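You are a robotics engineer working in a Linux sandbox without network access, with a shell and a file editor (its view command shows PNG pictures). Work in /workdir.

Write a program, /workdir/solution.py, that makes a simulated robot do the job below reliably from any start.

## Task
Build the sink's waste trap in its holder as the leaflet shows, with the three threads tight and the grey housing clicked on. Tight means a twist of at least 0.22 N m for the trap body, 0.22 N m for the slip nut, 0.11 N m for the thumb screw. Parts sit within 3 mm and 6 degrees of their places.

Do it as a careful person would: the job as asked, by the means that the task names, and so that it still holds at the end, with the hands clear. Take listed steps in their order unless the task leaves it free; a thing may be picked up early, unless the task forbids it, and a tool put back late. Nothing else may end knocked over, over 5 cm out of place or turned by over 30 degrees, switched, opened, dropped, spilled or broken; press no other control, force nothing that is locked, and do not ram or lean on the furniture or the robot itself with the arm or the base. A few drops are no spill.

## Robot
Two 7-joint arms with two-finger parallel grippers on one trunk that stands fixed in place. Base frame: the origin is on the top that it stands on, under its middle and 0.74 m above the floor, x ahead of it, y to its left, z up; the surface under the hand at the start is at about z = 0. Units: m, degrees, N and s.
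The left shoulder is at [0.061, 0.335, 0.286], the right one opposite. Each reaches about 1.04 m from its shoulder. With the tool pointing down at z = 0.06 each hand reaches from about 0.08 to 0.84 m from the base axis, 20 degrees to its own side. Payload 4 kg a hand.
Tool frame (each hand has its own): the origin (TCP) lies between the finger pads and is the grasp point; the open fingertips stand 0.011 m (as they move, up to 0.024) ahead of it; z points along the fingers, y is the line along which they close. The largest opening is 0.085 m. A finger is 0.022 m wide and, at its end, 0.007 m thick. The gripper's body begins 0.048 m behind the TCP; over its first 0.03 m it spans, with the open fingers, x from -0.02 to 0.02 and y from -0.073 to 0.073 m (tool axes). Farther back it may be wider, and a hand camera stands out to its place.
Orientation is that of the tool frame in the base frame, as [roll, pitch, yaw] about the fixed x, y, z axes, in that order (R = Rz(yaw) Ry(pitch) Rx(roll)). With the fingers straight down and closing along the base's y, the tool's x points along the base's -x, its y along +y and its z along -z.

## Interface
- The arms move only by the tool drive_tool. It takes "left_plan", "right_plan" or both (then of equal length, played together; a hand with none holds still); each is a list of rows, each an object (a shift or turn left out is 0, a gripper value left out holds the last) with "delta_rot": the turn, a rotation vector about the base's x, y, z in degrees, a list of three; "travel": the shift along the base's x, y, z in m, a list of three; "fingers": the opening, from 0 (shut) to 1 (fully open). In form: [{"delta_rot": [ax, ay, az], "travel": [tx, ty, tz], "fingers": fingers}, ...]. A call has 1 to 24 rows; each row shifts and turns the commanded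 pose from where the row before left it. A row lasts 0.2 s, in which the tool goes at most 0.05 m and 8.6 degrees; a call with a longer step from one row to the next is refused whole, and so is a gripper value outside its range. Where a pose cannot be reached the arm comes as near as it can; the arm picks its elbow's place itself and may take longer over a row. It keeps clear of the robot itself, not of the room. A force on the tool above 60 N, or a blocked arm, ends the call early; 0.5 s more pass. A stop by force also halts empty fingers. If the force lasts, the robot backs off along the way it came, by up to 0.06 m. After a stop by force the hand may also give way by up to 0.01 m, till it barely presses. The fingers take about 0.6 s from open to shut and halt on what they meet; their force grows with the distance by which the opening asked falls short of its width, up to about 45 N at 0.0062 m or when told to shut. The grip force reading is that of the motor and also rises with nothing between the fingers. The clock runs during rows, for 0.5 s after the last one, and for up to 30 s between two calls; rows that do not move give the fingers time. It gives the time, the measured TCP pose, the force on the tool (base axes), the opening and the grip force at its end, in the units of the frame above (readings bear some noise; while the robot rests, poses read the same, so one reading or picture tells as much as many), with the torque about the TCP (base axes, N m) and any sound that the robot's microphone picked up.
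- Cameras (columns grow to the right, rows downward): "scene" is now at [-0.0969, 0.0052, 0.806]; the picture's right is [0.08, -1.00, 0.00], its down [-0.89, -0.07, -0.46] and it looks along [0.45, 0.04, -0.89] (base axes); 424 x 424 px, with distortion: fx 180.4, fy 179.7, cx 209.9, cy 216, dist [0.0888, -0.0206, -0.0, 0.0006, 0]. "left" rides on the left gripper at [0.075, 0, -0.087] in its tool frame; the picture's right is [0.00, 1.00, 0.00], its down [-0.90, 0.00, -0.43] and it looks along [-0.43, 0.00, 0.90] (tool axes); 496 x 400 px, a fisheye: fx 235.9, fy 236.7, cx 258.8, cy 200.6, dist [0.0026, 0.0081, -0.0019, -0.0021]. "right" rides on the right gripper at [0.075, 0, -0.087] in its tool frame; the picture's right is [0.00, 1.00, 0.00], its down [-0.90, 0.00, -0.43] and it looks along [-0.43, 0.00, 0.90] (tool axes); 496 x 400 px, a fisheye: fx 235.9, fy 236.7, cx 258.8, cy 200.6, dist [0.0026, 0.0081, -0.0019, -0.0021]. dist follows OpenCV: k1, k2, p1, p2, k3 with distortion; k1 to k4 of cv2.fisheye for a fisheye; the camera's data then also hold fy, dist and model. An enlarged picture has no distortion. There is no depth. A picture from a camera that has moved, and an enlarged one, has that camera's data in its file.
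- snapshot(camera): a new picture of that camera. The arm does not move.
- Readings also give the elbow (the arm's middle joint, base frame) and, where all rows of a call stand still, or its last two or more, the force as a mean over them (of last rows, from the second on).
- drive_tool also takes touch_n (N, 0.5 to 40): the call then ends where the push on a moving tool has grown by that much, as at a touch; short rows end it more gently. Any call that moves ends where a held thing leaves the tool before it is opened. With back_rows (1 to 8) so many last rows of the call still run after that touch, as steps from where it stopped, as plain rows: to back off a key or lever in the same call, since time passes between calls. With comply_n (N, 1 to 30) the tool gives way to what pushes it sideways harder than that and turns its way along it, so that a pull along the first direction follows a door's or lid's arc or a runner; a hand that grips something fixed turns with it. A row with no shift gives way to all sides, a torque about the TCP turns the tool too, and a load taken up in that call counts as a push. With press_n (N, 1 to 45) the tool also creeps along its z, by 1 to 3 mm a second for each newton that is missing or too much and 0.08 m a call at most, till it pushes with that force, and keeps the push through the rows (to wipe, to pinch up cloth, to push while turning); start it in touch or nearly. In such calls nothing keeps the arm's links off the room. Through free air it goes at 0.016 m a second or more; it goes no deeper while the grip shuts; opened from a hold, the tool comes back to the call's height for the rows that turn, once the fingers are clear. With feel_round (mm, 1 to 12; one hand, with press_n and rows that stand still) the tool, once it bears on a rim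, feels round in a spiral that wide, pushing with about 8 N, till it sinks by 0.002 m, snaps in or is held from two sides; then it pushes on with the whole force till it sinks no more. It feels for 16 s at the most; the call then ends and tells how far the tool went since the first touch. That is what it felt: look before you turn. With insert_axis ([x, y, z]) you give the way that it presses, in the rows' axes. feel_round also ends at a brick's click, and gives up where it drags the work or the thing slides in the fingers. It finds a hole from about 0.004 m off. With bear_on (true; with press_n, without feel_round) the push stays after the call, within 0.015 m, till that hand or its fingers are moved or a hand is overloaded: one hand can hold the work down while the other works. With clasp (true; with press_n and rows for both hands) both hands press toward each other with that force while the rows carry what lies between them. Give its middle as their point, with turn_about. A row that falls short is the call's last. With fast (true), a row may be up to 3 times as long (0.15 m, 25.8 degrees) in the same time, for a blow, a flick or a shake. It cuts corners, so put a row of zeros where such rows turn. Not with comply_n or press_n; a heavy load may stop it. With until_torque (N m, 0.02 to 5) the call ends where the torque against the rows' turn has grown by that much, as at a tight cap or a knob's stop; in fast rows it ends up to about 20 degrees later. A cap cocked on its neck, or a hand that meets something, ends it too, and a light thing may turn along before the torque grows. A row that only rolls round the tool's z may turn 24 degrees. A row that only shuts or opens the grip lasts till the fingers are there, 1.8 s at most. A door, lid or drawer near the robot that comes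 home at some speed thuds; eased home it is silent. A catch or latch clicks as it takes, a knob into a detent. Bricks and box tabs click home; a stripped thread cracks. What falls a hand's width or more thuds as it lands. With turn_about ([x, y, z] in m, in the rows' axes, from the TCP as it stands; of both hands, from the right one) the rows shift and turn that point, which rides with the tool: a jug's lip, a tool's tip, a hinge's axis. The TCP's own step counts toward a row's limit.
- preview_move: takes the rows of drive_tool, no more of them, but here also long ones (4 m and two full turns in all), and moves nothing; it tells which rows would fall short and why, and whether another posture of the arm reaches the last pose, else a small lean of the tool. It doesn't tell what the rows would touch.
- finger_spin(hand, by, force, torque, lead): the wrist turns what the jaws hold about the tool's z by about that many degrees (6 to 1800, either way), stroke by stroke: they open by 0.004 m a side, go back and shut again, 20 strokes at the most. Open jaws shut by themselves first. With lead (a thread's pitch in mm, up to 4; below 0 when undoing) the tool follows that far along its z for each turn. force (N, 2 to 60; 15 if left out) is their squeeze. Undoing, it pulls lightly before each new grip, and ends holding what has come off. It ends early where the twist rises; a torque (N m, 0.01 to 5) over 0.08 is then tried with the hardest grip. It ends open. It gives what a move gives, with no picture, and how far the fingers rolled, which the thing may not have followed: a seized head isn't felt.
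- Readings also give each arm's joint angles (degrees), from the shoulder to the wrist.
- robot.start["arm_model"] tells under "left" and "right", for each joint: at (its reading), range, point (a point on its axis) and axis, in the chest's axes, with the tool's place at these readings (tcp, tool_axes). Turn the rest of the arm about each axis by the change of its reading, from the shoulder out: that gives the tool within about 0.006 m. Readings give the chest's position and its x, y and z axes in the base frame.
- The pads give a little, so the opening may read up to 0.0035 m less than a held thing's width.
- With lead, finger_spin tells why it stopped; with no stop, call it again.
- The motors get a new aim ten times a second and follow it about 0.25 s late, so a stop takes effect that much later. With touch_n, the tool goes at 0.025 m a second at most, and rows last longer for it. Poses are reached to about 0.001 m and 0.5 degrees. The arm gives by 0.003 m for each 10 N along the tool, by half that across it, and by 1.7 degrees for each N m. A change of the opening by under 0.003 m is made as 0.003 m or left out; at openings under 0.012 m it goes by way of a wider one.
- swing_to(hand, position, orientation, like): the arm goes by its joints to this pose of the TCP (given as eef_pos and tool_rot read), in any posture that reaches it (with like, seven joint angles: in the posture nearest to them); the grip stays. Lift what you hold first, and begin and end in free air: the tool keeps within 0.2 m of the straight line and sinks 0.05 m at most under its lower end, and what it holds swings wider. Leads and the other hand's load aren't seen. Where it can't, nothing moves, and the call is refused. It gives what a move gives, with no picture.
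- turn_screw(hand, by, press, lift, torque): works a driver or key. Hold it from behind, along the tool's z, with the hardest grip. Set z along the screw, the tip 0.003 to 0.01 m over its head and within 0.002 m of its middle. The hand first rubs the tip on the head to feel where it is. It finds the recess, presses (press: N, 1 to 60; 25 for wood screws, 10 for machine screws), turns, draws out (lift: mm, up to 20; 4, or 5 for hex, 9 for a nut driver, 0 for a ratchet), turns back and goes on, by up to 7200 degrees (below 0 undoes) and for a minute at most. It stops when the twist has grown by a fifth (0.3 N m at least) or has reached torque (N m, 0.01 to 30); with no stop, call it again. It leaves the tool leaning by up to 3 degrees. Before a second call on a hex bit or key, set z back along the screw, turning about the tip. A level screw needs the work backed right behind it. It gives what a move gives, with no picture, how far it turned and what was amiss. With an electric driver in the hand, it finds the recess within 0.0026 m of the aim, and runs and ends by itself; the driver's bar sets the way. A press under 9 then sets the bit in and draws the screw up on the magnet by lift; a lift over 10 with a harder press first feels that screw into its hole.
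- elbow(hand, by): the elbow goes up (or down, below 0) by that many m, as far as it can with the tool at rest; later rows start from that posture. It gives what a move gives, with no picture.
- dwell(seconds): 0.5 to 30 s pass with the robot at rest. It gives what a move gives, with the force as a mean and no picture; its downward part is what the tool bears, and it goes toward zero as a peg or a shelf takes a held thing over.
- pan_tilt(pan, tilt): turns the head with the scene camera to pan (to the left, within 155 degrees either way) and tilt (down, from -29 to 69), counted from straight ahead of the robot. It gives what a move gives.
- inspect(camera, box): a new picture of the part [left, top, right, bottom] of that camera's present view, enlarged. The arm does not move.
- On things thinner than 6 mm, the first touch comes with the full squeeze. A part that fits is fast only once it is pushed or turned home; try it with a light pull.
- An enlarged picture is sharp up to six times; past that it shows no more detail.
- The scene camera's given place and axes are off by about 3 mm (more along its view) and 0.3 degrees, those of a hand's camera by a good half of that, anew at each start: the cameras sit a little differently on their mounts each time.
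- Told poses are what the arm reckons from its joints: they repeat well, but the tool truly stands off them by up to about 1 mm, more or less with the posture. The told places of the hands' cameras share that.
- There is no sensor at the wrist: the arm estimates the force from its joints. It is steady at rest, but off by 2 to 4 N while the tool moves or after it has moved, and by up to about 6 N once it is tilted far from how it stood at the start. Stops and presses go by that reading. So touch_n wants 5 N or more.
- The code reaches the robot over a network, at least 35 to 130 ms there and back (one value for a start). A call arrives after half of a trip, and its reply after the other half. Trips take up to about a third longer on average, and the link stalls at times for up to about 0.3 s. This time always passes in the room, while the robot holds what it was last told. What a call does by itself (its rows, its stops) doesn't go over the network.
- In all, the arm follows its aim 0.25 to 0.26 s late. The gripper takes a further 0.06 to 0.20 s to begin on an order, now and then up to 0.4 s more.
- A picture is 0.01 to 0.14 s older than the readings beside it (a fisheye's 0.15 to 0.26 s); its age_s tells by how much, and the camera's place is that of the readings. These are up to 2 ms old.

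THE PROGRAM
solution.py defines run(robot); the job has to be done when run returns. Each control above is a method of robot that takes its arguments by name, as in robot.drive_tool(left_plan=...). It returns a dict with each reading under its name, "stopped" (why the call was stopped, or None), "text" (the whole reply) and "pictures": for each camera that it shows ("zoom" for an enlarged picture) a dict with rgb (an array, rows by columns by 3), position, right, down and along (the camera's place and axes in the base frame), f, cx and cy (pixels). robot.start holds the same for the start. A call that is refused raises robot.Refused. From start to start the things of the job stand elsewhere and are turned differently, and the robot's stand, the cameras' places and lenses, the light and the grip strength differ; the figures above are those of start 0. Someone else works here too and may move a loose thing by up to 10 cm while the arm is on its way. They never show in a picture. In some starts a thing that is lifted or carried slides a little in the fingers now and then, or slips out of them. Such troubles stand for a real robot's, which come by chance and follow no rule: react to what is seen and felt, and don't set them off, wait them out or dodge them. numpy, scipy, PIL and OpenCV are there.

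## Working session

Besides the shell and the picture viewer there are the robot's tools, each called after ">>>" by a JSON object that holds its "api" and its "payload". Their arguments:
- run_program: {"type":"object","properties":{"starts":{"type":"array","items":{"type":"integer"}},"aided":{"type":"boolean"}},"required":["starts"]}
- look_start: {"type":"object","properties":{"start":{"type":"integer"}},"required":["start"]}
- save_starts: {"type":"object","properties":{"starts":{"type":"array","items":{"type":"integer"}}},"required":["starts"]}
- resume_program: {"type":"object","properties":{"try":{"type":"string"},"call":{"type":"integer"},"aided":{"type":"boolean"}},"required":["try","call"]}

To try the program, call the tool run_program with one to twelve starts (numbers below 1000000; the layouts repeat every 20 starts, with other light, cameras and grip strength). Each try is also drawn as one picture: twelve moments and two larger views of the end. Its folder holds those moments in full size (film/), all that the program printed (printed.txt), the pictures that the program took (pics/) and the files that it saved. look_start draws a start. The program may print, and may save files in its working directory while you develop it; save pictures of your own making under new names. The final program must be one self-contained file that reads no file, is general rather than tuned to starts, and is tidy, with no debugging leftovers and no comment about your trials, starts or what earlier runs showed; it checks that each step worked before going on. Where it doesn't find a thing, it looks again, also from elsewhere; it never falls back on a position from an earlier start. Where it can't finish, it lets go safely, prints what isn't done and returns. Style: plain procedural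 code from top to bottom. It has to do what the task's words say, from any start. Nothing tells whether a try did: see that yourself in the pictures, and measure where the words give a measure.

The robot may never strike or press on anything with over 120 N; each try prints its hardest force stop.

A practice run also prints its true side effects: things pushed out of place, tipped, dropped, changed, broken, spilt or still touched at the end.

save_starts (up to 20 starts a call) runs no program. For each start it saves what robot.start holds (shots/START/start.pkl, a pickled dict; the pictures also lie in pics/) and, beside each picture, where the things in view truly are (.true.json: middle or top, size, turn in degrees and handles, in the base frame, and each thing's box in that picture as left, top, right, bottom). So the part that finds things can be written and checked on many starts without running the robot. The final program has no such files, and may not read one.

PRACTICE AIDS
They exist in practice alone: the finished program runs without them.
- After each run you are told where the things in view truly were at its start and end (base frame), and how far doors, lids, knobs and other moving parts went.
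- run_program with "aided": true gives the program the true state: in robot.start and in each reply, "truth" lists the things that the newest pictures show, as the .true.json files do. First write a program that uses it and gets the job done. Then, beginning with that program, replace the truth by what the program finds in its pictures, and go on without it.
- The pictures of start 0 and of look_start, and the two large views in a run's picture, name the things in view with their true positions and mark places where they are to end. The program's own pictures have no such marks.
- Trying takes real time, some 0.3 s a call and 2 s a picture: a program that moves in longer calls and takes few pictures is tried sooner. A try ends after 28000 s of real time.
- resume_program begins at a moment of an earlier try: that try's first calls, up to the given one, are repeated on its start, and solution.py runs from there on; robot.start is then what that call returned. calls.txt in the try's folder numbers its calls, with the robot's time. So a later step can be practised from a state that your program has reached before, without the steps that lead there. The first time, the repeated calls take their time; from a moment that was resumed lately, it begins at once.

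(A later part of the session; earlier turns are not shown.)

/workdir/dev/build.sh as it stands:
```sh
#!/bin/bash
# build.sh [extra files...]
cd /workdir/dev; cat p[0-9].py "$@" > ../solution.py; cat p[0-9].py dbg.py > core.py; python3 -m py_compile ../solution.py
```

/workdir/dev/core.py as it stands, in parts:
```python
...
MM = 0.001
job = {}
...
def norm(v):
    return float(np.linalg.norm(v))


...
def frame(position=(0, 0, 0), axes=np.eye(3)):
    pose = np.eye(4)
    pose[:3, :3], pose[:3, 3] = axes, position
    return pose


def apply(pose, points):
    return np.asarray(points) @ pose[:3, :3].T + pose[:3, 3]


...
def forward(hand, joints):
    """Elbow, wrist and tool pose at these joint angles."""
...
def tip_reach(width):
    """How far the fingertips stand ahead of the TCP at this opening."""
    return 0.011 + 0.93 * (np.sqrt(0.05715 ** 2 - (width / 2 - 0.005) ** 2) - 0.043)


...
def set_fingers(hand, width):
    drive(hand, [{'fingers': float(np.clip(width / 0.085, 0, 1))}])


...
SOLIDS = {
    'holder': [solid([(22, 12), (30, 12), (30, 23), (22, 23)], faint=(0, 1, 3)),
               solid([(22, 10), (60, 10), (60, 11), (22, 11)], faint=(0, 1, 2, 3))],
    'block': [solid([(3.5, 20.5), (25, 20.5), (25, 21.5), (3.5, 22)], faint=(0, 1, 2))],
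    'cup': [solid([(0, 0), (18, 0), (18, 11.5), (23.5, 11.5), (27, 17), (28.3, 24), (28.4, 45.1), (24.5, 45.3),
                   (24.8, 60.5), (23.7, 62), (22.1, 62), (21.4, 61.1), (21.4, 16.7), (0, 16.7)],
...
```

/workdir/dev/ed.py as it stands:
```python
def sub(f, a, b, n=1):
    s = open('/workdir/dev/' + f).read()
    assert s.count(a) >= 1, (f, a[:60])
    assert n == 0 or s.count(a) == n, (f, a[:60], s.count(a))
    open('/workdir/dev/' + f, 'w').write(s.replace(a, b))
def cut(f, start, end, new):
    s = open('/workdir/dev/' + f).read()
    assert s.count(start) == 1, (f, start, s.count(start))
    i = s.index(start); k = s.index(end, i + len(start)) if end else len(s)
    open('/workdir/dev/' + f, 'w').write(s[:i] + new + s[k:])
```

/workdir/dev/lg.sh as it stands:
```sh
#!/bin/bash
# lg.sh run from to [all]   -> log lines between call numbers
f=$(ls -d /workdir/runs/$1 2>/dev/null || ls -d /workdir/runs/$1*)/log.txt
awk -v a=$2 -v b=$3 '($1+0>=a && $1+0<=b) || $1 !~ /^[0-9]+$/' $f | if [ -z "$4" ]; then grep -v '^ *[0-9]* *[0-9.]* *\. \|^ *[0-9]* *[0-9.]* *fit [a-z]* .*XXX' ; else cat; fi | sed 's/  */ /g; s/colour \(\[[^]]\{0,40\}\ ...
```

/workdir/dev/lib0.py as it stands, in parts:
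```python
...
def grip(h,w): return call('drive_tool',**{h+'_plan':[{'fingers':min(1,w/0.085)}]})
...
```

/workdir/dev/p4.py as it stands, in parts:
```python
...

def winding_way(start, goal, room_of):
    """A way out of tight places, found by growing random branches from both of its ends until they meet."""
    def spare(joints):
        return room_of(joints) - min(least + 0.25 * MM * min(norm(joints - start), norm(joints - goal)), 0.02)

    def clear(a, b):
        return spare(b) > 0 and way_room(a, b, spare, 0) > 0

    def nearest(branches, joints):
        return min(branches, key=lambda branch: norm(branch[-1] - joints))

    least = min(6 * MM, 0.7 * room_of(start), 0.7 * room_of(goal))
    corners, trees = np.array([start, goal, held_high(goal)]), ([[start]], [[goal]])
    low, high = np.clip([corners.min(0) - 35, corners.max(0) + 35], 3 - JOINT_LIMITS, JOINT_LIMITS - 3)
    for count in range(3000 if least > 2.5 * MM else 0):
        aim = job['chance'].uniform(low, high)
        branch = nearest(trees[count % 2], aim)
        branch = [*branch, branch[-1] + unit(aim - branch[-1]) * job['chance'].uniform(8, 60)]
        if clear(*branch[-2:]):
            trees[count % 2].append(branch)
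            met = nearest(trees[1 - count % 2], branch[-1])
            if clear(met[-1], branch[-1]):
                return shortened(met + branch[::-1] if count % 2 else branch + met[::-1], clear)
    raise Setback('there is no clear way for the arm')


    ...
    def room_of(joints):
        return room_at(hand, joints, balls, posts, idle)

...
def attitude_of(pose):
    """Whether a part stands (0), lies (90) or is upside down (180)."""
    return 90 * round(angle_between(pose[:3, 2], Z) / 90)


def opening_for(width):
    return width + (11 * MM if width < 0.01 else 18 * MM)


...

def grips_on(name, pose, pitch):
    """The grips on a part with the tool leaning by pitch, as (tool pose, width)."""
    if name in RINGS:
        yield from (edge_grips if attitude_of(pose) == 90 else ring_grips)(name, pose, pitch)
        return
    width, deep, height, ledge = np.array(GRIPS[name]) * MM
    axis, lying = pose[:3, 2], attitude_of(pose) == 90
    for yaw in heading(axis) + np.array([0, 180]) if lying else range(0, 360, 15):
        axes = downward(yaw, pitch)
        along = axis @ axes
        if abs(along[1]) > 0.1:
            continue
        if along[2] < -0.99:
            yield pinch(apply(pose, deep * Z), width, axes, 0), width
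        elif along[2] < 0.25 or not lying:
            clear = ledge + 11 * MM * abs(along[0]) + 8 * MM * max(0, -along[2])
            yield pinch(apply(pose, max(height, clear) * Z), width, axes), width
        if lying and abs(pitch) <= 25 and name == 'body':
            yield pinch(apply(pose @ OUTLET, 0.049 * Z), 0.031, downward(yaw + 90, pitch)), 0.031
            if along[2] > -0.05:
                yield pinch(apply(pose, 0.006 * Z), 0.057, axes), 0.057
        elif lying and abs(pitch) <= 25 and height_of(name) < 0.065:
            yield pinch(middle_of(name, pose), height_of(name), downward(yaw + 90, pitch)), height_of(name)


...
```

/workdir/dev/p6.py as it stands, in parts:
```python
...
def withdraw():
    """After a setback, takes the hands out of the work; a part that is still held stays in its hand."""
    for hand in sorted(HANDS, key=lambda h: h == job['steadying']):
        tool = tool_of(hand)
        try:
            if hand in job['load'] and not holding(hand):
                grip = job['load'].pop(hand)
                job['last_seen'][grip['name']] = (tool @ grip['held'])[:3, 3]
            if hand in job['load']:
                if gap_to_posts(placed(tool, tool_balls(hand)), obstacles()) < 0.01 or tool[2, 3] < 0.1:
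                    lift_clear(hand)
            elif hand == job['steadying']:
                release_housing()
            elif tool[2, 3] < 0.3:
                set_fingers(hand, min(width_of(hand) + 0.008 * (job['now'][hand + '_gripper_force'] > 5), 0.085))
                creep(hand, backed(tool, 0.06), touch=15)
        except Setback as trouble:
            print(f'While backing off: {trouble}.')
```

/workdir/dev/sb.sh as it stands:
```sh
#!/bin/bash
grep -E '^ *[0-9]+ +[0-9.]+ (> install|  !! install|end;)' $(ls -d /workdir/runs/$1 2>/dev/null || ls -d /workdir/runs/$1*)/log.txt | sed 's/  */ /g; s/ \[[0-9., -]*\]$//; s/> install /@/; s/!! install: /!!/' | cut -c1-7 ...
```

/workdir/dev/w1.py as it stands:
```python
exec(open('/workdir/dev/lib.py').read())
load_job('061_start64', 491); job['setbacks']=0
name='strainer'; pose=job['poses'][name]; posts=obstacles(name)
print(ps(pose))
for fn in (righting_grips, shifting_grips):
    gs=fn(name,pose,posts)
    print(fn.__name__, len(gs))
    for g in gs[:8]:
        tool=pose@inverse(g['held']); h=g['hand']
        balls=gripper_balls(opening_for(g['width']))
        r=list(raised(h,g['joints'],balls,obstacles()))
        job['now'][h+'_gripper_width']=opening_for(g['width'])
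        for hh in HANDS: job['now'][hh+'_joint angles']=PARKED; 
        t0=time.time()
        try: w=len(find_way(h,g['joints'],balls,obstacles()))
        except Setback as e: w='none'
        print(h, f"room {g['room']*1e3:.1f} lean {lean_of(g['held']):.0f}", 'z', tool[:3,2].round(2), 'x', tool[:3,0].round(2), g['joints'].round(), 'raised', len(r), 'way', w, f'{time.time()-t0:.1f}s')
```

```bash
cd /workdir/dev; W=170 ./lg.sh 063_start64 426 540 all | grep -v 'swing_\|inspec\|snapsh\|missing\|!! \(regrip\|install\)' | head -120
```

```text
 426 988.4 resumed /workdir/runs/061_start64/job_0426_strainer.pkl
 426 988.4 > install strainer
 426 988.4 > look_where_left strainer
 426 988.4 > search strainer
 426 988.4 > look_down 
 432 1007.0 . drive_ l 3r -> [82.7 123.1 333.3] F[-1.2 0.8 -2.4] w16.6 j7 96
 434 1007.0 found strainer [-42.1 65.1 12.1] tilt 180.0 yaw 180
 434 1007.0 > study strainer 
 434 1007.0 > regrip strainer
 434 1007.0 > pick_up strainer left lean 135 w 58.8 room 10.6
 435 1010.9 . drive_ l 1r f=76.8 -> [82.6 123.2 333.2] F[-1. 0.8 -2.4] w76.8 j7 96 cpu 2.6
 439 1022.6 . drive_ l 3r -> [-68.2 91.0 92.3] F[-1.6 1.1 -1. ] w76.8 j7 7
 439 1022.6 > look_at left strainer
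 440 1022.6 fit1 strainer q=0.84 [-40.9 65.6 12.1] tilt 180.0 yaw 180 | TRUE [-41.0 65.0 6.0] tilt 180 yaw 4.0 z [0.0 12.0] err [0.1 0.6 0.1]
 440 1022.6 < look_at [-40.9 65.6 12.1] tilt 180.0 yaw 180 
 441 1026.4 . drive_ l 15r {'touch_n': 10} -> [-46.8 72.4 28.0] F[-1.1 0.8 -0.6] w76.8 j7 -10
 442 1027.8 . drive_ l 4r -> [-47.6 72.5 27.1] F[-1.3 0.6 -0.3] w76.8 j7 -10
 443 1029.0 . drive_ l 3r {'touch_n': 7} -> [-46.3 71.5 23.7] F[-1.4 -0.2 -0.9] w76.8 j7 -12
 444 1030.8 . drive_ l 1r f=48.8 -> [-46.2 71.8 25.0] F[-0.9 3. 3.7] w51.5 j7 -11
 444 1030.8 !! pick_up: the fingers did not get hold of the strainer 
 444 1030.8 > withdraw 
 445 1032.0 . drive_ l 1r f=51.5 -> [-46.0 71.6 24.7] F[-0.9 2.8 3.3] w52.8 j7 -12
 446 1035.2 . drive_ l 13r {'touch_n': 15} -> [-63.6 88.5 79.5] F[-1.9 1.5 -1.2] w52.5 j7 3
 446 1035.2 > install strainer
 446 1035.2 > look_where_left strainer
 446 1035.2 > search strainer
 446 1035.2 > look_down 
 446 1035.2 > survey 
 454 1061.9 . pan_ti - {'pan': 0, 'tilt': 63}
 463 1061.9 found strainer [-42.0 60.3 12.1] tilt 180.0 yaw 180
 463 1061.9 > study strainer 
 463 1061.9 > regrip strainer
 463 1061.9 > pick_up strainer right lean 135 w 58.8 room 6.6
 464 1068.7 . drive_ r 1r f=76.8 -> [157.3 -693.9 309.1] F[-4. -0.6 -0.7] w77.4 j7 1 cpu 5.0
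 474 1097.3 . drive_ r 3r -> [-67.9 86.2 92.2] F[ 0.9 -4. -2.6] w77.4 j7 42
 474 1097.3 > look_at right strainer
 475 1097.3 fit1 strainer q=0.86 [-45.4 61.2 12.1] tilt 180.0 yaw 180 | TRUE [-45.0 60.0 6.0] tilt 180 yaw 4.0 z [0.0 12.0] err [-0.4 1.2 0.1]
 475 1097.3 < look_at [-45.4 61.2 12.1] tilt 180.0 yaw 180 
 476 1101.0 . drive_ r 14r {'touch_n': 10} -> [-52.8 67.3 28.1] F[ 0.2 1. -2.7] w77.4 j7 42
 477 1102.3 . drive_ r 4r -> [-51.8 68.2 27.1] F[ 0.4 1.4 -1.5] w77.4 j7 42
 478 1103.7 . drive_ r 4r -> [-52.3 68.0 27.0] F[ 0.5 0.1 -0.7] w77.4 j7 42
 479 1104.9 . drive_ r 3r {'touch_n': 7} -> [-51.0 66.9 23.4] F[ 0.4 -0.3 -2.1] w77.4 j7 42
 480 1106.7 . drive_ r 1r f=48.8 -> [-51.2 68.2 25.9] F[ 0.3 0.2 -2.1] w48.6 j7 42 STOP r1 the held thing left the tool; the commanded pose is now the measured one
 480 1106.7 !! pick_up: the fingers did not get hold of the strainer 
 480 1106.7 > withdraw 
 481 1107.5 . drive_ r 1r f=48.6 -> [-51.2 68.2 25.9] F[ 0.4 0.1 -2.2] w49.6 j7 42
 482 1110.6 . drive_ r 12r {'touch_n': 15} -> [-65.6 85.6 81.2] F[-0.8 -2.7 -3. ] w49.3 j7 42
 482 1110.6 > install strainer
 482 1110.6 > look_where_left strainer
 482 1110.6 > search strainer
 482 1110.6 > look_down 
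 482 1110.6 > survey 
 492 1143.7 . pan_ti - {'pan': 0, 'tilt': 63}
 501 1143.7 > study strainer 
 501 1143.7 > study strainer 
 501 1143.7 > look_down 
 503 1160.5 . drive_ l 3r -> [215.4 549.6 333.2] F[-1.3 1. -1.7] w52.5 j7 -125
 505 1160.5 > look_down 
 508 1177.0 . drive_ l 3r -> [275.6 20.1 332.7] F[-0.8 1.9 -1.6] w52.5 j7 124
 510 1177.0 > study block 
 512 1182.0 . drive_ l 3r -> [313.9 213.3 153.1] F[-1.4 0. -2.1] w52.5 j7 155
 515 1184.6 . drive_ l 3r -> [233.9 212.9 152.8] F[-0.8 1.5 -2.8] w52.5 j7 146
 516 1184.6 fit2 block q=0.72 [236.4 215.6 -0.1] tilt 3.8 yaw -0 
 516 1184.6 > study screw 
 518 1188.7 . drive_ l 3r -> [445.2 153.6 153.2] F[-1.2 0.9 -1.9] w52.5 j7 155
 521 1191.3 . drive_ l 3r -> [365.2 154.1 152.7] F[-1.2 0.5 -2.3] w52.5 j7 148
 522 1191.3 fit2 screw q=0.52 [356.5 172.1 12.4] tilt 90.5 yaw 119 
 522 1191.3 > look_down 
 524 1198.0 . drive_ l 3r -> [434.9 279.7 333.3] F[-0.9 0.7 -1.3] w52.5 j7 152
 526 1198.0 > look_down 
 530 1218.3 . drive_ r 3r -> [454.7 -119.9 332.6] F[-1.3 -2.9 -2.4] w49.3 j7 152
 532 1218.3 > look_down 
 534 1223.7 . drive_ r 3r -> [275.2 -300.1 333.3] F[-1.1 -1.5 -1.4] w49.3 j7 149
 536 1223.7 > look_down 
 540 1242.1 . drive_ l 3r -> [135.1 169.7 333.3] F[-0.1 0.9 -1. ] w52.5 j7 116
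```

```bash
cd /workdir/dev; grep -n "held thing left" ../runs/063_start64/log.txt | cut -c1-60 | head -8; n=$(grep "held thing left" ../runs/063_start64/log.txt | tail -1 | awk '{print $1}'); W=170 ./lg.sh 063_start64 $((n-12)) $((n+5)) all | grep -v 'inspec\|snapsh\|missing\|!! \(regrip\|install\)' | head -40
```

```text
84: 480  1106.7       . drive_ r 1r f=48.8  -> [-51.2 68.2 2
195: 556  1270.0       . drive_ l 1r f=48.8  -> [-54.5 65.1 
294: 623  1446.4       . swing_ r  -> [-197.6 -248.5 1119.0]
295: 623  1446.4       !! put_down: the arm was stopped: sto
296: 623  1446.4     !! regrip: the arm was stopped: stopped
297: 623  1446.4   !! install: the arm was stopped: stopped 
 611 1417.3 fit1 strainer q=0.84 [-52.1 55.6 12.1] tilt 180.0 yaw 180 | TRUE [-52.0 55.0 6.0] tilt 180 yaw 6.0 z [0.0 12.0] err [-0.1 0.6 0.1]
 611 1417.3 < look_at [-52.1 55.6 12.1] tilt 180.0 yaw 180 
 612 1421.0 . drive_ r 14r {'touch_n': 10} -> [-57.6 64.1 28.1] F[-1.1 -1.1 -1.2] w77.1 j7 33
 613 1422.3 . drive_ r 4r -> [-56.7 63.9 27.4] F[-0.4 -1.3 -1.2] w77.1 j7 33
 614 1423.5 . drive_ r 3r {'touch_n': 7} -> [-55.9 61.8 22.6] F[ 0.2 -2. -1.2] w77.1 j7 33
 615 1425.6 . drive_ r 1r f=48.8 -> [-56.0 61.9 23.0] F[ 0.1 -2.5 -0.6] w57.6 j7 33
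 616 1426.6 . drive_ r 2r -> [-56.2 62.5 33.1] F[-0.7 -2.1 -3. ] w57.6 j7 33
 617 1428.6 . drive_ r 7r -> [-66.0 79.1 78.6] F[-1.5 -0.9 -3.7] w57.6 j7 32
 617 1428.6 > put_down right
 618 1433.7 . swing_ r -> [-386.5 83.7 159.7] F[-2.4 -3. -0.8] w57.6 j7 37 cpu 3.0
 619 1436.3 . swing_ r -> [-647.2 -88.5 450.7] F[-1.5 -0.2 -1.2] w57.6 j7 44
 620 1440.2 . swing_ r -> [-368.0 -404.4 377.4] F[ 0.4 -1.5 -3.2] w57.6 j7 106
 621 1442.4 . swing_ r -> [-464.8 -272.2 723.4] F[-1.2 0.4 -3.8] w57.6 j7 104
 622 1445.2 . swing_ r -> [-189.9 -287.6 1124.2] F[ 1.9 -2.3 -2.4] w57.9 j7 102
 623 1446.4 . swing_ r -> [-197.6 -248.5 1119.0] F[ 0.4 -0.8 -1.2] w47.7 j7 101 STOP stopped (right hand): the held thing left the tool; the commanded pose is now the mea
 623 1446.4 !! put_down: the arm was stopped: stopped (right hand): the held thing left the tool; the commanded pose is now the measured one 
 623 1446.4 > withdraw 
 623 1446.4 > install strainer
 623 1446.4 > look_where_left strainer
 623 1446.4 > search strainer
 623 1446.4 > look_down 
 624 1449.5 . swing_ r -> [-355.0 -239.1 678.2] F[-1.1 -1.6 0.5] w47.7 j7 63
 625 1452.7 . swing_ r -> [-131.5 -250.2 332.2] F[-1.5 -0.1 -0.2] w47.7 j7 25
 626 1453.9 . drive_ r 3r -> [-131.8 -250.4 332.2] F[-1.6 0. -0.3] w47.7 j7 25
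 628 1453.9 > survey 
```

```bash
cd /workdir/dev; python3 - <<'E'
from ed import *
sub('p4.py', """        return room_of(joints) - min(least + 0.25 * MM * min(norm(joints - start), norm(joints - goal)), 0.02)
""", """        x, _, z = forward(hand, joints)[2][:3, 3]
        wanted = least + 0.25 * MM * min(norm(joints - start), norm(joints - goal))
        return min(room_of(joints) - min(wanted, 0.02), x + 0.25, 0.55 - z)
""")
sub('p4.py', "def winding_way(start, goal, room_of):", "def winding_way(hand, start, goal, room_of):")
sub('p4.py', "winding_way(start, goal, room_of)", "winding_way(hand, start, goal, room_of)")
sub('p4.py', '''def grips_on(name, pose, pitch):''', '''def boss_grips(name, pose, pitch):
    """The grips on the boss of a strainer that is upside down, with the fingertips' corners just over its flange."""
    width = 2 * SOLIDS[name][0]['corners'][2, 0]
    for axes in (downward(yaw, pitch) for yaw in range(0, 360, 15)):
        tips = apply(pose, 7.8 * MM * Z) + 11 * MM * np.sign(axes[2, 0].round(2)) * axes[:, 0]
        yield frame(tips - tip_reach(width) * axes[:, 2], axes), width


def grips_on(name, pose, pitch):''')
sub('p4.py', """        return
    width, deep,""", """        return
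    if name == 'strainer' and attitude_of(pose) == 180:
        yield from boss_grips(name, pose, pitch)
        return
    width, deep,""")
sub('p6.py', """                job['last_seen'][grip['name']] = (tool @ grip['held'])[:3, 3]
""", """                job['last_seen'][grip['name']] = (tool @ grip['held'])[:3, 3]
                set_fingers(hand, opening_for(grip['width']))
""")
E
OMP_NUM_THREADS=1 python3 w1.py | cut -c1-30,100-; ./build.sh log.py; echo strainer > until.txt
```

```text
[-41.0 64.0 16.0] tilt 172.3 y
righting_grips 0
shifting_grips 13
left room 8.2 lean 129 z [ 0.511.] raised 1 way 3 6.4s
right room 6.4 lean 129 z [ 0. 45.] raised 1 way none 13.7s
right room 6.4 lean 129 z [ 0. 104. -135.] raised 1 way 5 13.7s
left room 5.7 lean 129 z [ 0.5 28.  -92.] raised 4 way 3 6.0s
right room 3.0 lean 130 z [ 0. 38.] raised 2 way none 13.6s
left room 3.1 lean 130 z [ 0.617.] raised 3 way 3 9.6s
left room 8.7 lean 119 z [ 0.5 34. -111.] raised 4 way 3 5.5s
right room 1.9 lean 128 z [ 0. 35.] raised 0 way none 13.1s
```

>>> {"api": "resume_program", "payload": {"try": "runs/061_start64", "call": 426, "aided": true}}

```text
start 64: the program ran to its end; ended at 1140 s after 72 calls; force stops 0; side effects: none; picture: runs/064_start64/film.png
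truly, at the start (base frame, m): trap cup middle [0.075, -0.167, 0.031], turned 141.0 degrees; cup seal middle [0.24, 0.031, 0.011], turned -89.0 degrees; dip tube middle [0.22, -0.198, 0.03], turned 54.0 degrees; inlet pipe middle [0.254, 0.102, 0.048], turned 1.0 degrees; pipe washer middle [0.325, 0.033, 0.012], turned -89.0 degrees; waste gasket middle [0.41, 0.034, 0.011], turned -89.0 degrees; waste strainer middle [0.007, 0.117, 0.006], turned -80.0 degrees; trap body middle [0.39, -0.095, 0.026], turned 158.0 degrees; slip nut middle [0.156, -0.035, 0.012], turned -4.0 degrees; waste housing middle [0.398, 0.258, 0.023], turned -28.0 degrees; thumb screw middle [0.37, 0.156, 0.01], turned 129.0 degrees; trap leaflet middle [0.573, -0.015, 0.133], turned -89.0 degrees; seal rest middle [0.325, 0.033, 0.005], turned -89.0 degrees; soap grate middle [0.328, -0.405, 0.007], turned -86.0 degrees; short flask middle [0.388, -0.485, 0.04], turned -90.0 degrees; screw block middle [0.238, 0.215, 0.011], turned -90.0 degrees
truly, at the end (base frame, m): trap cup middle [0.298, -0.1, 0.043], turned 148.0 degrees; cup seal middle [0.298, -0.1, 0.059], turned -89.0 degrees; inlet pipe middle [0.298, -0.1, 0.145], turned -2.0 degrees; waste gasket middle [0.298, -0.101, 0.219], turned -85.0 degrees; waste strainer middle [0.298, -0.1, 0.219], turned 119.0 degrees; trap body middle [0.299, -0.117, 0.102], turned -88.0 degrees; slip nut middle [0.298, -0.1, 0.141], turned -33.0 degrees; waste housing middle [0.298, -0.1, 0.198], turned -28.0 degrees; thumb screw middle [0.37, 0.156, 0.01], turned 129.0 degrees; bamboo tray middle [0.258, 0.7, 0.018], turned -90.0 degrees; stone stand middle [0.273, -0.682, 0.011], turned -90.0 degrees; black collar middle [0.208, -0.485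, 0.013], turned -90.0 degrees; bristle head middle [0.393, -0.785, 0.023], turned -90.0 degrees; neck seal middle [0.293, -0.495, 0.005], turned -90.0 degrees; soap block middle [0.393, -0.585, 0.014], turned -6.0 degrees; tall flask middle [0.388, -0.885, 0.055], turned -90.0 degrees
built ['cup', 'seal', 'tube', 'body', 'pipe', 'washer', 'nut', 'housing', 'gasket', 'strainer']
```

```bash
cd /workdir/dev; W=150 ./lg.sh 064_start64 426 500 | grep '> pick\|fit\|!!' | cut -c1-150; echo none > until.txt; echo "7 cup body nut housing strainer" > inject.txt
```

```text
 434 1006.8 > pick_up strainer left lean 135 w 38.2 room 8.7
 439 1022.0 fit1 strainer q=0.81 [-40.8 65.2 12.1] tilt 180.0 yaw 180 | TRUE [-41.0 65.0 6.0] tilt 180 yaw 4.0 z [0.0 12.0] err [0.2 0.2 0.1]
 468 1076.8 fit2 strainer q=0.72 [161.4 141.1 -0.5] tilt 0.5 yaw -0 | TRUE [161.0 140.0 6.0] tilt 0 yaw 118.0 z [0.0 12.0] err [0.4 1.0 -0.5]
 468 1076.8 fit2 strainer q=0.73 [161.4 141.1 -0.5] tilt 0.5 yaw -12 | TRUE [161.0 140.0 6.0] tilt 0 yaw 118.0 z [0.0 12.0] err [0.4 1.0 -0.5]
 468 1076.8 fit2 strainer q=0.73 [161.4 141.1 -0.5] tilt 0.5 yaw -21 | TRUE [161.0 140.0 6.0] tilt 0 yaw 118.0 z [0.0 12.0] err [0.4 1.0 -0.5]
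 468 1076.8 fit2 strainer q=0.73 [161.4 141.1 -0.5] tilt 0.6 yaw -19 | TRUE [161.0 140.0 6.0] tilt 0 yaw 118.0 z [0.0 12.0] err [0.4 1.0 -0.5]
 468 1076.8 > pick_up strainer right lean 1 w 58.8 room 25.0
 476 1102.4 fit1 strainer q=0.84 [161.7 140.8 -0.5] tilt 0.5 yaw -21 | TRUE [161.0 140.0 6.0] tilt 0 yaw 118.0 z [0.0 12.0] err [0.7 0.8 -0.5]
 496 1130.9 fit1 strainer q=0.88 [297.8 -99.8 212.7] tilt 0.0 yaw 0 | TRUE [298.0 -100.0 219.0] tilt 0 yaw 119.0 z [213.0 225.0] err [-0.2 0.2 -0.2]
```

>>> {"api": "run_program", "payload": {"starts": [120,121,122,123,125,126,127,129], "aided": true}}

```text
start 120: the program ran to its end; ended at 1827 s after 712 calls; force stops 0; side effects: none; picture: runs/065_start120/film.png
truly, at the start (base frame, m): trap cup middle [0.138, -0.062, 0.031], turned -163.0 degrees; cup seal middle [0.265, 0.089, 0.011], turned -92.0 degrees; dip tube middle [0.24, -0.087, 0.03], turned 105.0 degrees; inlet pipe middle [0.341, 0.14, 0.048], turned -9.0 degrees; pipe washer middle [0.35, 0.086, 0.012], turned -92.0 degrees; waste gasket middle [0.435, 0.083, 0.011], turned -92.0 degrees; waste strainer middle [0.439, -0.132, 0.006], turned 93.0 degrees; trap body middle [0.347, -0.256, 0.025], turned -86.0 degrees; slip nut middle [0.173, 0.11, 0.012], turned 148.0 degrees; waste housing middle [0.451, 0.243, 0.023], turned -177.0 degrees; thumb screw middle [0.226, 0.011, 0.01], turned -39.0 degrees; trap leaflet middle [0.614, 0.012, 0.133], turned -88.0 degrees; soap grate middle [0.378, -0.355, 0.007], turned -86.0 degrees; short flask middle [0.438, -0.435, 0.04], turned -90.0 degrees; seal rest middle [0.35, 0.086, 0.005], turned -92.0 degrees; black pump head middle [0.265, -0.36, 0.009], turned -90.0 degrees
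truly, at the end (base frame, m): trap cup middle [0.348, -0.05, 0.043], turned -32.0 degrees; cup seal middle [0.348, -0.05, 0.059], turned -97.0 degrees; inlet pipe middle [0.348, -0.05, 0.145], turned -11.0 degrees; waste gasket middle [0.437, 0.08, 0.011], turned -92.0 degrees; waste strainer middle [0.429, -0.23, 0.006], turned 99.0 degrees; trap body middle [0.348, -0.067, 0.102], turned -89.0 degrees; slip nut middle [0.348, -0.05, 0.141], turned 120.0 degrees; waste housing middle [0.432, -0.033, 0.023], turned 171.0 degrees; thumb screw middle [0.226, 0.011, 0.01], turned -39.0 degrees; bamboo tray middle [0.308, 0.75, 0.018], turned -90.0 degrees; stone stand middle [0.323, -0.632, 0.011], turned -90.0 degrees; black collar middle [0.258, -0.435, 0.013], turned -90.0 degrees; tall flask middle [0.438, -0.835, 0.055], turned -90.0 degrees; bristle head middle [0.443, -0.735, 0.023], turned -90.0 degrees; long pump tube middle [0.408, -0.964, 0.07], turned -90.0 degrees; neck seal middle [0.343, -0.445, 0.005], turned -90.0 degrees
Setback: injected drop.
Setback: the cup is not where it was seen.
Setback: injected drop.
Setback: injected drop.
Setback: injected drop.
Setback: injected drop.
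Setback: no hand can get at the housing.
Setback: no hand can get at the housing.
Setback: no hand can get at the housing.
Setback: no hand can get at the housing.
Setback: no hand can get at the housing.
Setback: no hand can get at the housing.
Not done: housing, gasket, strainer, screw.

start 121: the program ran to its end; ended at 2447 s after 969 calls; force stops 0; side effects: none; picture: runs/065_start121/film.png
truly, at the start (base frame, m): trap cup middle [0.44, 0.189, 0.031], turned -163.0 degrees; cup seal middle [0.302, 0.316, 0.011], turned -83.0 degrees; dip tube middle [0.235, 0.001, 0.03], turned 36.0 degrees; inlet pipe middle [0.26, 0.226, 0.048], turned -1.0 degrees; pipe washer middle [0.387, 0.326, 0.012], turned -83.0 degrees; waste gasket middle [0.471, 0.335, 0.011], turned -83.0 degrees; waste strainer middle [0.154, 0.18, 0.006], turned -53.0 degrees; trap body middle [0.419, 0.047, 0.025], turned 127.0 degrees; slip nut middle [0.248, 0.593, 0.012], turned -29.0 degrees; waste housing middle [0.165, 0.34, 0.023], turned -47.0 degrees; thumb screw middle [0.316, 0.044, 0.01], turned 48.0 degrees; screw block middle [0.288, 0.465, 0.011], turned -90.0 degrees; soap grate middle [0.378, -0.155, 0.007], turned -86.0 degrees; trap leaflet middle [0.62, 0.177, 0.133], turned -91.0 degrees; black pump head middle [0.265, -0.16, 0.009], turned -90.0 degrees; short flask middle [0.438, -0.235, 0.04], turned -90.0 degrees
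truly, at the end (base frame, m): trap cup middle [0.348, 0.15, 0.043], turned -152.0 degrees; inlet pipe middle [0.348, 0.15, 0.145], turned -4.0 degrees; waste gasket middle [0.348, 0.15, 0.219], turned -25.0 degrees; waste strainer middle [0.347, 0.151, 0.218], turned -58.0 degrees; trap body middle [0.348, 0.133, 0.102], turned -91.0 degrees; slip nut middle [0.348, 0.15, 0.141], turned -55.0 degrees; waste housing middle [0.348, 0.15, 0.198], turned -52.0 degrees; thumb screw middle [0.348, 0.15, 0.22], turned -42.0 degrees; long pump tube middle [0.408, -0.764, 0.07], turned -90.0 degrees; short pump tube middle [0.408, -0.816, 0.085], turned -90.0 degrees; pump block middle [0.408, -0.79, 0.047], turned -90.0 degrees; tall flask middle [0.438, -0.635, 0.055], turned -90.0 degrees; screw block middle [0.286, 0.464, 0.011], turned -90.0 degrees; bamboo tray middle [0.308, 0.95, 0.018], turned -90.0 degrees; stone stand middle [0.323, -0.432, 0.011], turned -90.0 degrees; bristle head middle [0.443, -0.535, 0.023], turned -90.0 degrees
Setback: injected drop.
Setback: the seal could not be lifted.
Setback: injected drop.
Setback: injected drop.
Setback: injected drop.
Setback: the arm was stopped: stopped (left hand): the held thing left the tool; the commanded pose is now the measured one.
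Setback: injected drop.
Setback: the fingers did not get hold of the screw.
The trap is built, tight and clicked on.

start 122: the program ran to its end; ended at 1801 s after 795 calls; force stops 0; side effects: trap leaflet is still touched; picture: runs/065_start122/film.png
truly, at the start (base frame, m): trap cup middle [0.188, -0.227, 0.031], turned -132.0 degrees; cup seal middle [0.19, 0.081, 0.011], turned -87.0 degrees; dip tube middle [0.232, -0.087, 0.03], turned 144.0 degrees; inlet pipe middle [0.294, 0.009, 0.048], turned 30.0 degrees; pipe washer middle [0.275, 0.085, 0.012], turned -87.0 degrees; waste gasket middle [0.36, 0.089, 0.011], turned -87.0 degrees; waste strainer middle [0.447, 0.244, 0.006], turned 4.0 degrees; trap body middle [0.34, -0.188, 0.025], turned 154.0 degrees; slip nut middle [0.454, -0.047, 0.012], turned 138.0 degrees; waste housing middle [0.106, 0.205, 0.023], turned -27.0 degrees; thumb screw middle [0.348, 0.325, 0.01], turned 74.0 degrees; trap leaflet middle [0.622, 0.01, 0.133], turned -90.0 degrees; screw block middle [0.288, 0.265, 0.011], turned -90.0 degrees; seal rest middle [0.275, 0.085, 0.005], turned -87.0 degrees; soap grate middle [0.378, -0.355, 0.007], turned -86.0 degrees; black pump head middle [0.264, -0.36, 0.009], turned -90.0 degrees
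truly, at the end (base frame, m): trap cup middle [0.348, -0.05, 0.043], turned -92.0 degrees; cup seal middle [0.348, -0.05, 0.059], turned -87.0 degrees; inlet pipe middle [0.348, -0.051, 0.145], turned 31.0 degrees; waste gasket middle [0.349, -0.051, 0.219], turned -87.0 degrees; waste strainer middle [0.349, -0.05, 0.219], turned 13.0 degrees; trap body middle [0.348, -0.067, 0.102], turned -92.0 degrees; slip nut middle [0.348, -0.05, 0.141], turned 119.0 degrees; waste housing middle [0.348, -0.051, 0.198], turned -138.0 degrees; thumb screw middle [0.394, 0.212, 0.01], turned -154.0 degrees; screw block middle [0.288, 0.256, 0.011], turned -90.0 degrees; seal rest middle [0.275, 0.086, 0.005], turned -87.0 degrees; trap leaflet middle [0.634, 0.01, 0.133], turned -92.0 degrees; bamboo tray middle [0.308, 0.75, 0.018], turned -90.0 degrees
Setback: injected drop.
Setback: injected drop.
Setback: something is in the way of the fingers.
Setback: injected drop.
Setback: injected drop.
Setback: injected drop.
Setback: something is in the way under the screw.
Setback: something is in the way under the screw.
Setback: there is no room to put the screw down.
Setback: there is no room to put the screw down.
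Setback: there is no room to put the screw down.
Setback: there is no room to put the screw down.
Setback: there is no room to put the screw down.
Setback: there is no room to put the screw down.
Setback: there is no room to put the screw down.
Setback: there is no room to put the screw down.
Setback: there is no room to put the screw down.
Setback: there is no room to put the screw down.
Setback: there is no room to put the screw down.
Setback: there is no room to put the screw down.
Setback: there is no room to put the screw down.
Setback: there is no room to put the screw down.
Not done: screw.

start 123: the program ran to its end; ended at 2223 s after 886 calls; force stops 0; side effects: none; picture: runs/065_start123/film.png
truly, at the start (base frame, m): trap cup middle [0.237, -0.078, 0.031], turned 62.0 degrees; cup seal middle [0.225, 0.107, 0.011], turned -90.0 degrees; dip tube middle [0.222, -0.235, 0.03], turned -8.0 degrees; inlet pipe middle [0.119, 0.221, 0.048], turned -156.0 degrees; pipe washer middle [0.31, 0.107, 0.012], turned -90.0 degrees; waste gasket middle [0.395, 0.108, 0.011], turned -90.0 degrees; waste strainer middle [0.195, 0.321, 0.006], turned -61.0 degrees; trap body middle [0.349, -0.217, 0.025], turned -106.0 degrees; slip nut middle [0.597, 0.273, 0.012], turned -34.0 degrees; waste housing middle [0.404, 0.262, 0.023], turned -142.0 degrees; thumb screw middle [0.386, 0.023, 0.01], turned -122.0 degrees; trap leaflet middle [0.595, 0.004, 0.133], turned -90.0 degrees; screw block middle [0.288, 0.265, 0.011], turned -90.0 degrees; soap grate middle [0.378, -0.355, 0.007], turned -86.0 degrees; short flask middle [0.438, -0.435, 0.04], turned -90.0 degrees; black pump head middle [0.265, -0.36, 0.009], turned -90.0 degrees
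truly, at the end (base frame, m): trap cup middle [0.348, -0.05, 0.043], turned 28.0 degrees; inlet pipe middle [0.347, -0.05, 0.145], turned -156.0 degrees; waste gasket middle [0.347, -0.05, 0.219], turned -85.0 degrees; waste strainer middle [0.347, -0.049, 0.218], turned -37.0 degrees; trap body middle [0.347, -0.067, 0.102], turned -91.0 degrees; slip nut middle [0.348, -0.05, 0.141], turned -52.0 degrees; waste housing middle [0.347, -0.05, 0.198], turned -161.0 degrees; thumb screw middle [0.347, -0.05, 0.22], turned -61.0 degrees; bamboo tray middle [0.308, 0.75, 0.018], turned -90.0 degrees; stone stand middle [0.323, -0.632, 0.011], turned -90.0 degrees; black collar middle [0.258, -0.435, 0.013], turned -90.0 degrees; tall flask middle [0.438, -0.835, 0.055], turned -90.0 degrees; bristle head middle [0.443, -0.735, 0.023], turned -90.0 degrees; long pump tube middle [0.408, -0.964, 0.07], turned -90.0 degrees; neck seal middle [0.343, -0.445, 0.005], turned -90.0 degrees; soap block middle [0.443, -0.535, 0.014], turned -6.0 degrees
Setback: injected drop.
Setback: injected drop.
Setback: injected drop.
Setback: injected drop.
Setback: injected drop.
Setback: the screw is not where it was seen.
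The trap is built, tight and clicked on.

start 125: the program ran to its end; ended at 3264 s after 1187 calls; force stops 0; side effects: none; picture: runs/065_start125/film.png
truly, at the start (base frame, m): trap cup middle [0.19, -0.104, 0.031], turned -75.0 degrees; cup seal middle [0.181, 0.244, 0.011], turned -93.0 degrees; dip tube middle [0.045, 0.107, 0.03], turned -121.0 degrees; inlet pipe middle [0.051, 0.453, 0.048], turned 153.0 degrees; pipe washer middle [0.266, 0.239, 0.012], turned -93.0 degrees; waste gasket middle [0.351, 0.235, 0.011], turned -93.0 degrees; waste strainer middle [0.124, 0.037, 0.006], turned -92.0 degrees; trap body middle [0.333, -0.029, 0.025], turned 112.0 degrees; slip nut middle [0.132, 0.133, 0.012], turned 113.0 degrees; waste housing middle [0.21, 0.319, 0.023], turned 89.0 degrees; thumb screw middle [0.091, 0.248, 0.01], turned 132.0 degrees; trap leaflet middle [0.511, 0.108, 0.133], turned -88.0 degrees; seal rest middle [0.266, 0.239, 0.005], turned -93.0 degrees; screw block middle [0.188, 0.415, 0.011], turned -90.0 degrees; soap grate middle [0.278, -0.205, 0.007], turned -86.0 degrees; short flask middle [0.338, -0.285, 0.04], turned -90.0 degrees
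truly, at the end (base frame, m): trap cup middle [0.248, 0.099, 0.043], turned 150.0 degrees; inlet pipe middle [0.248, 0.099, 0.145], turned 161.0 degrees; waste gasket middle [0.247, 0.098, 0.219], turned -91.0 degrees; waste strainer middle [0.248, 0.098, 0.218], turned 148.0 degrees; trap body middle [0.247, 0.083, 0.102], turned -92.0 degrees; slip nut middle [0.248, 0.099, 0.141], turned 97.0 degrees; waste housing middle [0.248, 0.099, 0.198], turned 89.0 degrees; thumb screw middle [0.248, 0.099, 0.22], turned -124.0 degrees; long pump tube middle [0.308, -0.814, 0.07], turned -90.0 degrees; short pump tube middle [0.308, -0.866, 0.085], turned -90.0 degrees; tall flask middle [0.338, -0.685, 0.055], turned -90.0 degrees; pump block middle [0.308, -0.84, 0.047], turned -90.0 degrees; bristle head middle [0.343, -0.585, 0.023], turned -90.0 degrees; bamboo tray middle [0.208, 0.9, 0.018], turned -90.0 degrees; stone stand middle [0.223, -0.482, 0.011], turned -90.0 degrees; screw block middle [0.186, 0.415, 0.011], turned -89.0 degrees
Setback: injected drop.
Setback: the arm was stopped: stopped (left hand): the held thing left the tool; the commanded pose is now the measured one.
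Setback: injected drop.
Setback: injected drop.
Setback: injected drop.
Setback: the arm was stopped: stopped (right hand): the held thing left the tool; the commanded pose is now the measured one.
Setback: the screw does not go in.
The trap is built, tight and clicked on.

start 126: the program ran to its end; ended at 1927 s after 778 calls; force stops 0; side effects: none; picture: runs/065_start126/film.png
truly, at the start (base frame, m): trap cup middle [0.384, -0.265, 0.031], turned 75.0 degrees; cup seal middle [0.246, 0.157, 0.011], turned -106.0 degrees; dip tube middle [0.453, 0.024, 0.03], turned -72.0 degrees; inlet pipe middle [0.168, 0.057, 0.048], turned 155.0 degrees; pipe washer middle [0.328, 0.134, 0.012], turned -106.0 degrees; waste gasket middle [0.41, 0.111, 0.011], turned -106.0 degrees; waste strainer middle [0.083, 0.122, 0.006], turned 8.0 degrees; trap body middle [0.285, -0.033, 0.028], turned 35.0 degrees; slip nut middle [0.184, -0.156, 0.012], turned 72.0 degrees; waste housing middle [0.397, 0.275, 0.023], turned 12.0 degrees; thumb screw middle [0.264, 0.331, 0.01], turned -156.0 degrees; soap grate middle [0.378, -0.355, 0.007], turned -86.0 degrees; short flask middle [0.438, -0.435, 0.04], turned -90.0 degrees; trap leaflet middle [0.613, 0.054, 0.133], turned -89.0 degrees; seal rest middle [0.328, 0.134, 0.005], turned -106.0 degrees; screw block middle [0.288, 0.265, 0.011], turned -90.0 degrees
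truly, at the end (base frame, m): trap cup middle [0.349, -0.05, 0.043], turned 150.0 degrees; inlet pipe middle [0.349, -0.051, 0.145], turned 153.0 degrees; waste gasket middle [0.349, -0.051, 0.219], turned -105.0 degrees; waste strainer middle [0.349, -0.051, 0.218], turned 10.0 degrees; trap body middle [0.348, -0.067, 0.102], turned -91.0 degrees; slip nut middle [0.349, -0.05, 0.141], turned 71.0 degrees; waste housing middle [0.349, -0.051, 0.198], turned 7.0 degrees; thumb screw middle [0.349, -0.051, 0.22], turned -144.0 degrees; bamboo tray middle [0.308, 0.75, 0.018], turned -90.0 degrees; stone stand middle [0.323, -0.632, 0.011], turned -90.0 degrees; black collar middle [0.258, -0.435, 0.013], turned -90.0 degrees; tall flask middle [0.438, -0.835, 0.055], turned -90.0 degrees; bristle head middle [0.443, -0.735, 0.023], turned -90.0 degrees; long pump tube middle [0.408, -0.964, 0.07], turned -90.0 degrees; neck seal middle [0.343, -0.445, 0.005], turned -90.0 degrees; soap block middle [0.443, -0.535, 0.014], turned -6.0 degrees
Setback: injected drop.
Setback: injected drop.
Setback: injected drop.
Setback: injected drop.
Setback: injected drop.
The trap is built, tight and clicked on.

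start 127: the program ran to its end; ended at 4140 s after 1622 calls; force stops 0; side effects: none; picture: runs/065_start127/film.png
truly, at the start (base frame, m): trap cup middle [0.244, 0.009, 0.031], turned 47.0 degrees; cup seal middle [0.29, 0.271, 0.011], turned -101.0 degrees; dip tube middle [0.475, 0.157, 0.03], turned 108.0 degrees; inlet pipe middle [0.229, 0.097, 0.048], turned 114.0 degrees; pipe washer middle [0.373, 0.254, 0.012], turned -101.0 degrees; waste gasket middle [0.457, 0.237, 0.011], turned -101.0 degrees; waste strainer middle [0.158, 0.426, 0.006], turned 103.0 degrees; trap body middle [0.415, -0.035, 0.025], turned 66.0 degrees; slip nut middle [0.383, 0.392, 0.012], turned -174.0 degrees; waste housing middle [0.178, 0.294, 0.023], turned 179.0 degrees; thumb screw middle [0.2, 0.152, 0.01], turned 7.0 degrees; seal rest middle [0.373, 0.254, 0.005], turned -101.0 degrees; soap grate middle [0.378, -0.155, 0.007], turned -86.0 degrees; trap leaflet middle [0.622, 0.21, 0.133], turned -90.0 degrees; screw block middle [0.288, 0.465, 0.011], turned -90.0 degrees; black pump head middle [0.264, -0.16, 0.009], turned -90.0 degrees
truly, at the end (base frame, m): trap cup middle [0.348, 0.15, 0.043], turned 148.0 degrees; cup seal middle [0.348, 0.15, 0.059], turned -104.0 degrees; inlet pipe middle [0.348, 0.15, 0.145], turned 114.0 degrees; pipe washer middle [0.348, 0.15, 0.146], turned -98.0 degrees; waste gasket middle [0.457, 0.238, 0.011], turned -101.0 degrees; waste strainer middle [0.158, 0.426, 0.006], turned 103.0 degrees; trap body middle [0.347, 0.134, 0.102], turned -94.0 degrees; slip nut middle [0.389, 0.406, 0.025], turned 179.0 degrees; waste housing middle [0.178, 0.294, 0.023], turned 179.0 degrees; thumb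 screw middle [0.2, 0.152, 0.01], turned 7.0 degrees; long pump tube middle [0.408, -0.764, 0.07], turned -90.0 degrees; short pump tube middle [0.408, -0.816, 0.085], turned -90.0 degrees; pump block middle [0.408, -0.79, 0.047], turned -90.0 degrees; tall flask middle [0.438, -0.635, 0.055], turned -90.0 degrees; screw block middle [0.288, 0.465, 0.011], turned -90.0 degrees; bamboo tray middle [0.308, 0.95, 0.018], turned -90.0 degrees
Setback: injected drop.
Setback: injected drop.
Setback: something is in the way of the fingers.
Setback: something is in the way of the fingers.
Setback: injected drop.
Setback: the nut could not be taken from above.
Setback: the nut could not be taken from above.
Setback: the nut could not be taken from above.
Setback: the nut could not be taken from above.
Setback: the nut could not be taken from above.
Setback: the nut is not where it was seen.
Setback: the nut is not where it was seen.
Not done: nut, housing, gasket, strainer, screw.

start 129: the program ran to its end; ended at 2625 s after 1025 calls; force stops 0; side effects: none; picture: runs/065_start129/film.png
truly, at the start (base frame, m): trap cup middle [0.366, -0.213, 0.031], turned 77.0 degrees; cup seal middle [0.217, 0.101, 0.011], turned -83.0 degrees; dip tube middle [0.459, -0.24, 0.03], turned 144.0 degrees; inlet pipe middle [0.283, 0.358, 0.048], turned 35.0 degrees; pipe washer middle [0.301, 0.111, 0.012], turned -83.0 degrees; waste gasket middle [0.385, 0.122, 0.011], turned -83.0 degrees; waste strainer middle [0.219, -0.075, 0.006], turned -167.0 degrees; trap body middle [0.425, -0.063, 0.028], turned -147.0 degrees; slip nut middle [0.382, 0.278, 0.012], turned 44.0 degrees; waste housing middle [0.141, 0.256, 0.023], turned -70.0 degrees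; thumb screw middle [0.256, 0.027, 0.01], turned 102.0 degrees; short flask middle [0.438, -0.435, 0.04], turned -90.0 degrees; soap grate middle [0.378, -0.355, 0.007], turned -86.0 degrees; trap leaflet middle [0.619, 0.024, 0.133], turned -90.0 degrees; black pump head middle [0.265, -0.36, 0.009], turned -90.0 degrees; neck seal middle [0.343, -0.445, 0.005], turned -90.0 degrees
truly, at the end (base frame, m): trap cup middle [0.348, -0.049, 0.043], turned 89.0 degrees; inlet pipe middle [0.347, -0.049, 0.145], turned 32.0 degrees; waste gasket middle [0.348, -0.049, 0.219], turned -91.0 degrees; waste strainer middle [0.347, -0.049, 0.218], turned 155.0 degrees; trap body middle [0.348, -0.066, 0.102], turned -90.0 degrees; slip nut middle [0.348, -0.049, 0.141], turned 31.0 degrees; waste housing middle [0.347, -0.049, 0.198], turned -129.0 degrees; thumb screw middle [0.347, -0.049, 0.22], turned -107.0 degrees; bamboo tray middle [0.308, 0.75, 0.018], turned -90.0 degrees; stone stand middle [0.323, -0.632, 0.011], turned -90.0 degrees; black collar middle [0.258, -0.435, 0.013], turned -90.0 degrees; tall flask middle [0.438, -0.835, 0.055], turned -90.0 degrees; bristle head middle [0.443, -0.735, 0.023], turned -90.0 degrees; long pump tube middle [0.408, -0.964, 0.07], turned -90.0 degrees; neck seal middle [0.343, -0.445, 0.005], turned -90.0 degrees; soap block middle [0.443, -0.535, 0.014], turned -6.0 degrees
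Setback: injected drop.
Setback: injected drop.
Setback: injected drop.
Setback: injected drop.
Setback: the housing is not where it was seen.
Setback: the strainer could not be lifted.
Setback: injected drop.
Setback: the arm was stopped: stopped (right hand): the held thing left the tool; the commanded pose is now the measured one.
Setback: the screw could not be lifted.
The trap is built, tight and clicked on.
```

```bash
cd /workdir/dev; for s in 120 122 127 125 129; do echo "== $s"; ./sb.sh 065_start$s; done
```

```text
== 120
54@cup;72 !!injected drop;75@cup;95 !!the cup is not where it was seen;97@cup;207@seal;242@tube;269@body;336 !!injected drop;339@body;401@pipe;435@washer;475@nut;492 !!injected drop;495@nut;564@housing;582 !!injected drop;585@housing;617 !!injected drop;620@housing;636 !!no hand can get at the housing;636@housing;668 !!no hand can get at the housing;668@housing;678 !!no hand can get at the housing;678@housing;688 !!no hand can get at the housing;688@housing;698 !!no hand can get at the housing;698@housing;708 !!no hand can get at the housing;710 end; real 1670 cpu 402;
== 122
57@cup;74 !!injected drop;77@cup;193@seal;223@tube;247@body;302 !!injected drop;305@body;323 !!something is in the way of the fingers;325@body;422@pipe;449@washer;477@nut;495 !!injected drop;498@nut;566@housing;584 !!injected drop;587@housing;660@gasket;692@strainer;708 !!injected drop;711@strainer;748@screw;776 !!something is in the way under the screw;778@screw;790 !!something is in the way under the screw;792@screw;792 !!there is no room to put the screw down;792@screw;792 !!there is no room to put the screw down;792@screw;792 !!there is no room to put the screw down;792@screw;792 !!there is no room to put the screw down;792@screw;792 !!there is no room to put the screw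 down;792@screw;792 !!there is no room to put the screw down;795 end; real 1538 cpu 222;
== 127
57@cup;74 !!injected drop;77@cup;215@seal;264@tube;289@body;330 !!injected drop;333@body;387 !!something is in the way of the fingers;389@body;398 !!something is in the way of the fingers;400@body;502@pipe;534@washer;570@nut;585 !!injected drop;588@nut;797 !!the nut could not be taken from above;799@nut;1005 !!the nut could not be taken from above;1007@nut;1194 !!the nut could not be taken from above;1196@nut;1395 !!the nut could not be taken from above;1397@nut;1572 !!the nut could not be taken from above;1574@nut;1578 !!the nut is not where it was seen;1580@nut;1594 !!the nut is not where it was seen;1597 end; real 2979 cpu 675;
== 125
59@cup;82 !!injected drop;85@cup;190@seal;223@tube;253@body;271 !!the arm was stopped: stopped (left hand): the held thing;274@body;327 !!injected drop;330@body;608@pipe;656@washer;687@nut;702 !!injected drop;705@nut;779@housing;794 !!injected drop;797@housing;948@gasket;981@strainer;997 !!the arm was stopped: stopped (right hand): the held thin;998@strainer;1048@screw;1112 !!the screw does not go in;1114@screw;1184 end; real 3257 cpu 604;
== 129
56@cup;71 !!injected drop;74@cup;115@seal;145@tube;170@body;186 !!injected drop;189@body;293@pipe;326@washer;354@nut;371 !!injected drop;374@nut;438@housing;458 !!injected drop;461@housing;488 !!the housing is not where it was seen;490@housing;669@gasket;702@strainer;714 !!the strainer could not be lifted;717@strainer;753 !!injected drop;756@strainer;786 !!the arm was stopped: stopped (right hand): the held thin;789@strainer;864@screw;933 !!the screw could not be lifted;936@screw;1025 end; real 2560 cpu 399;
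```

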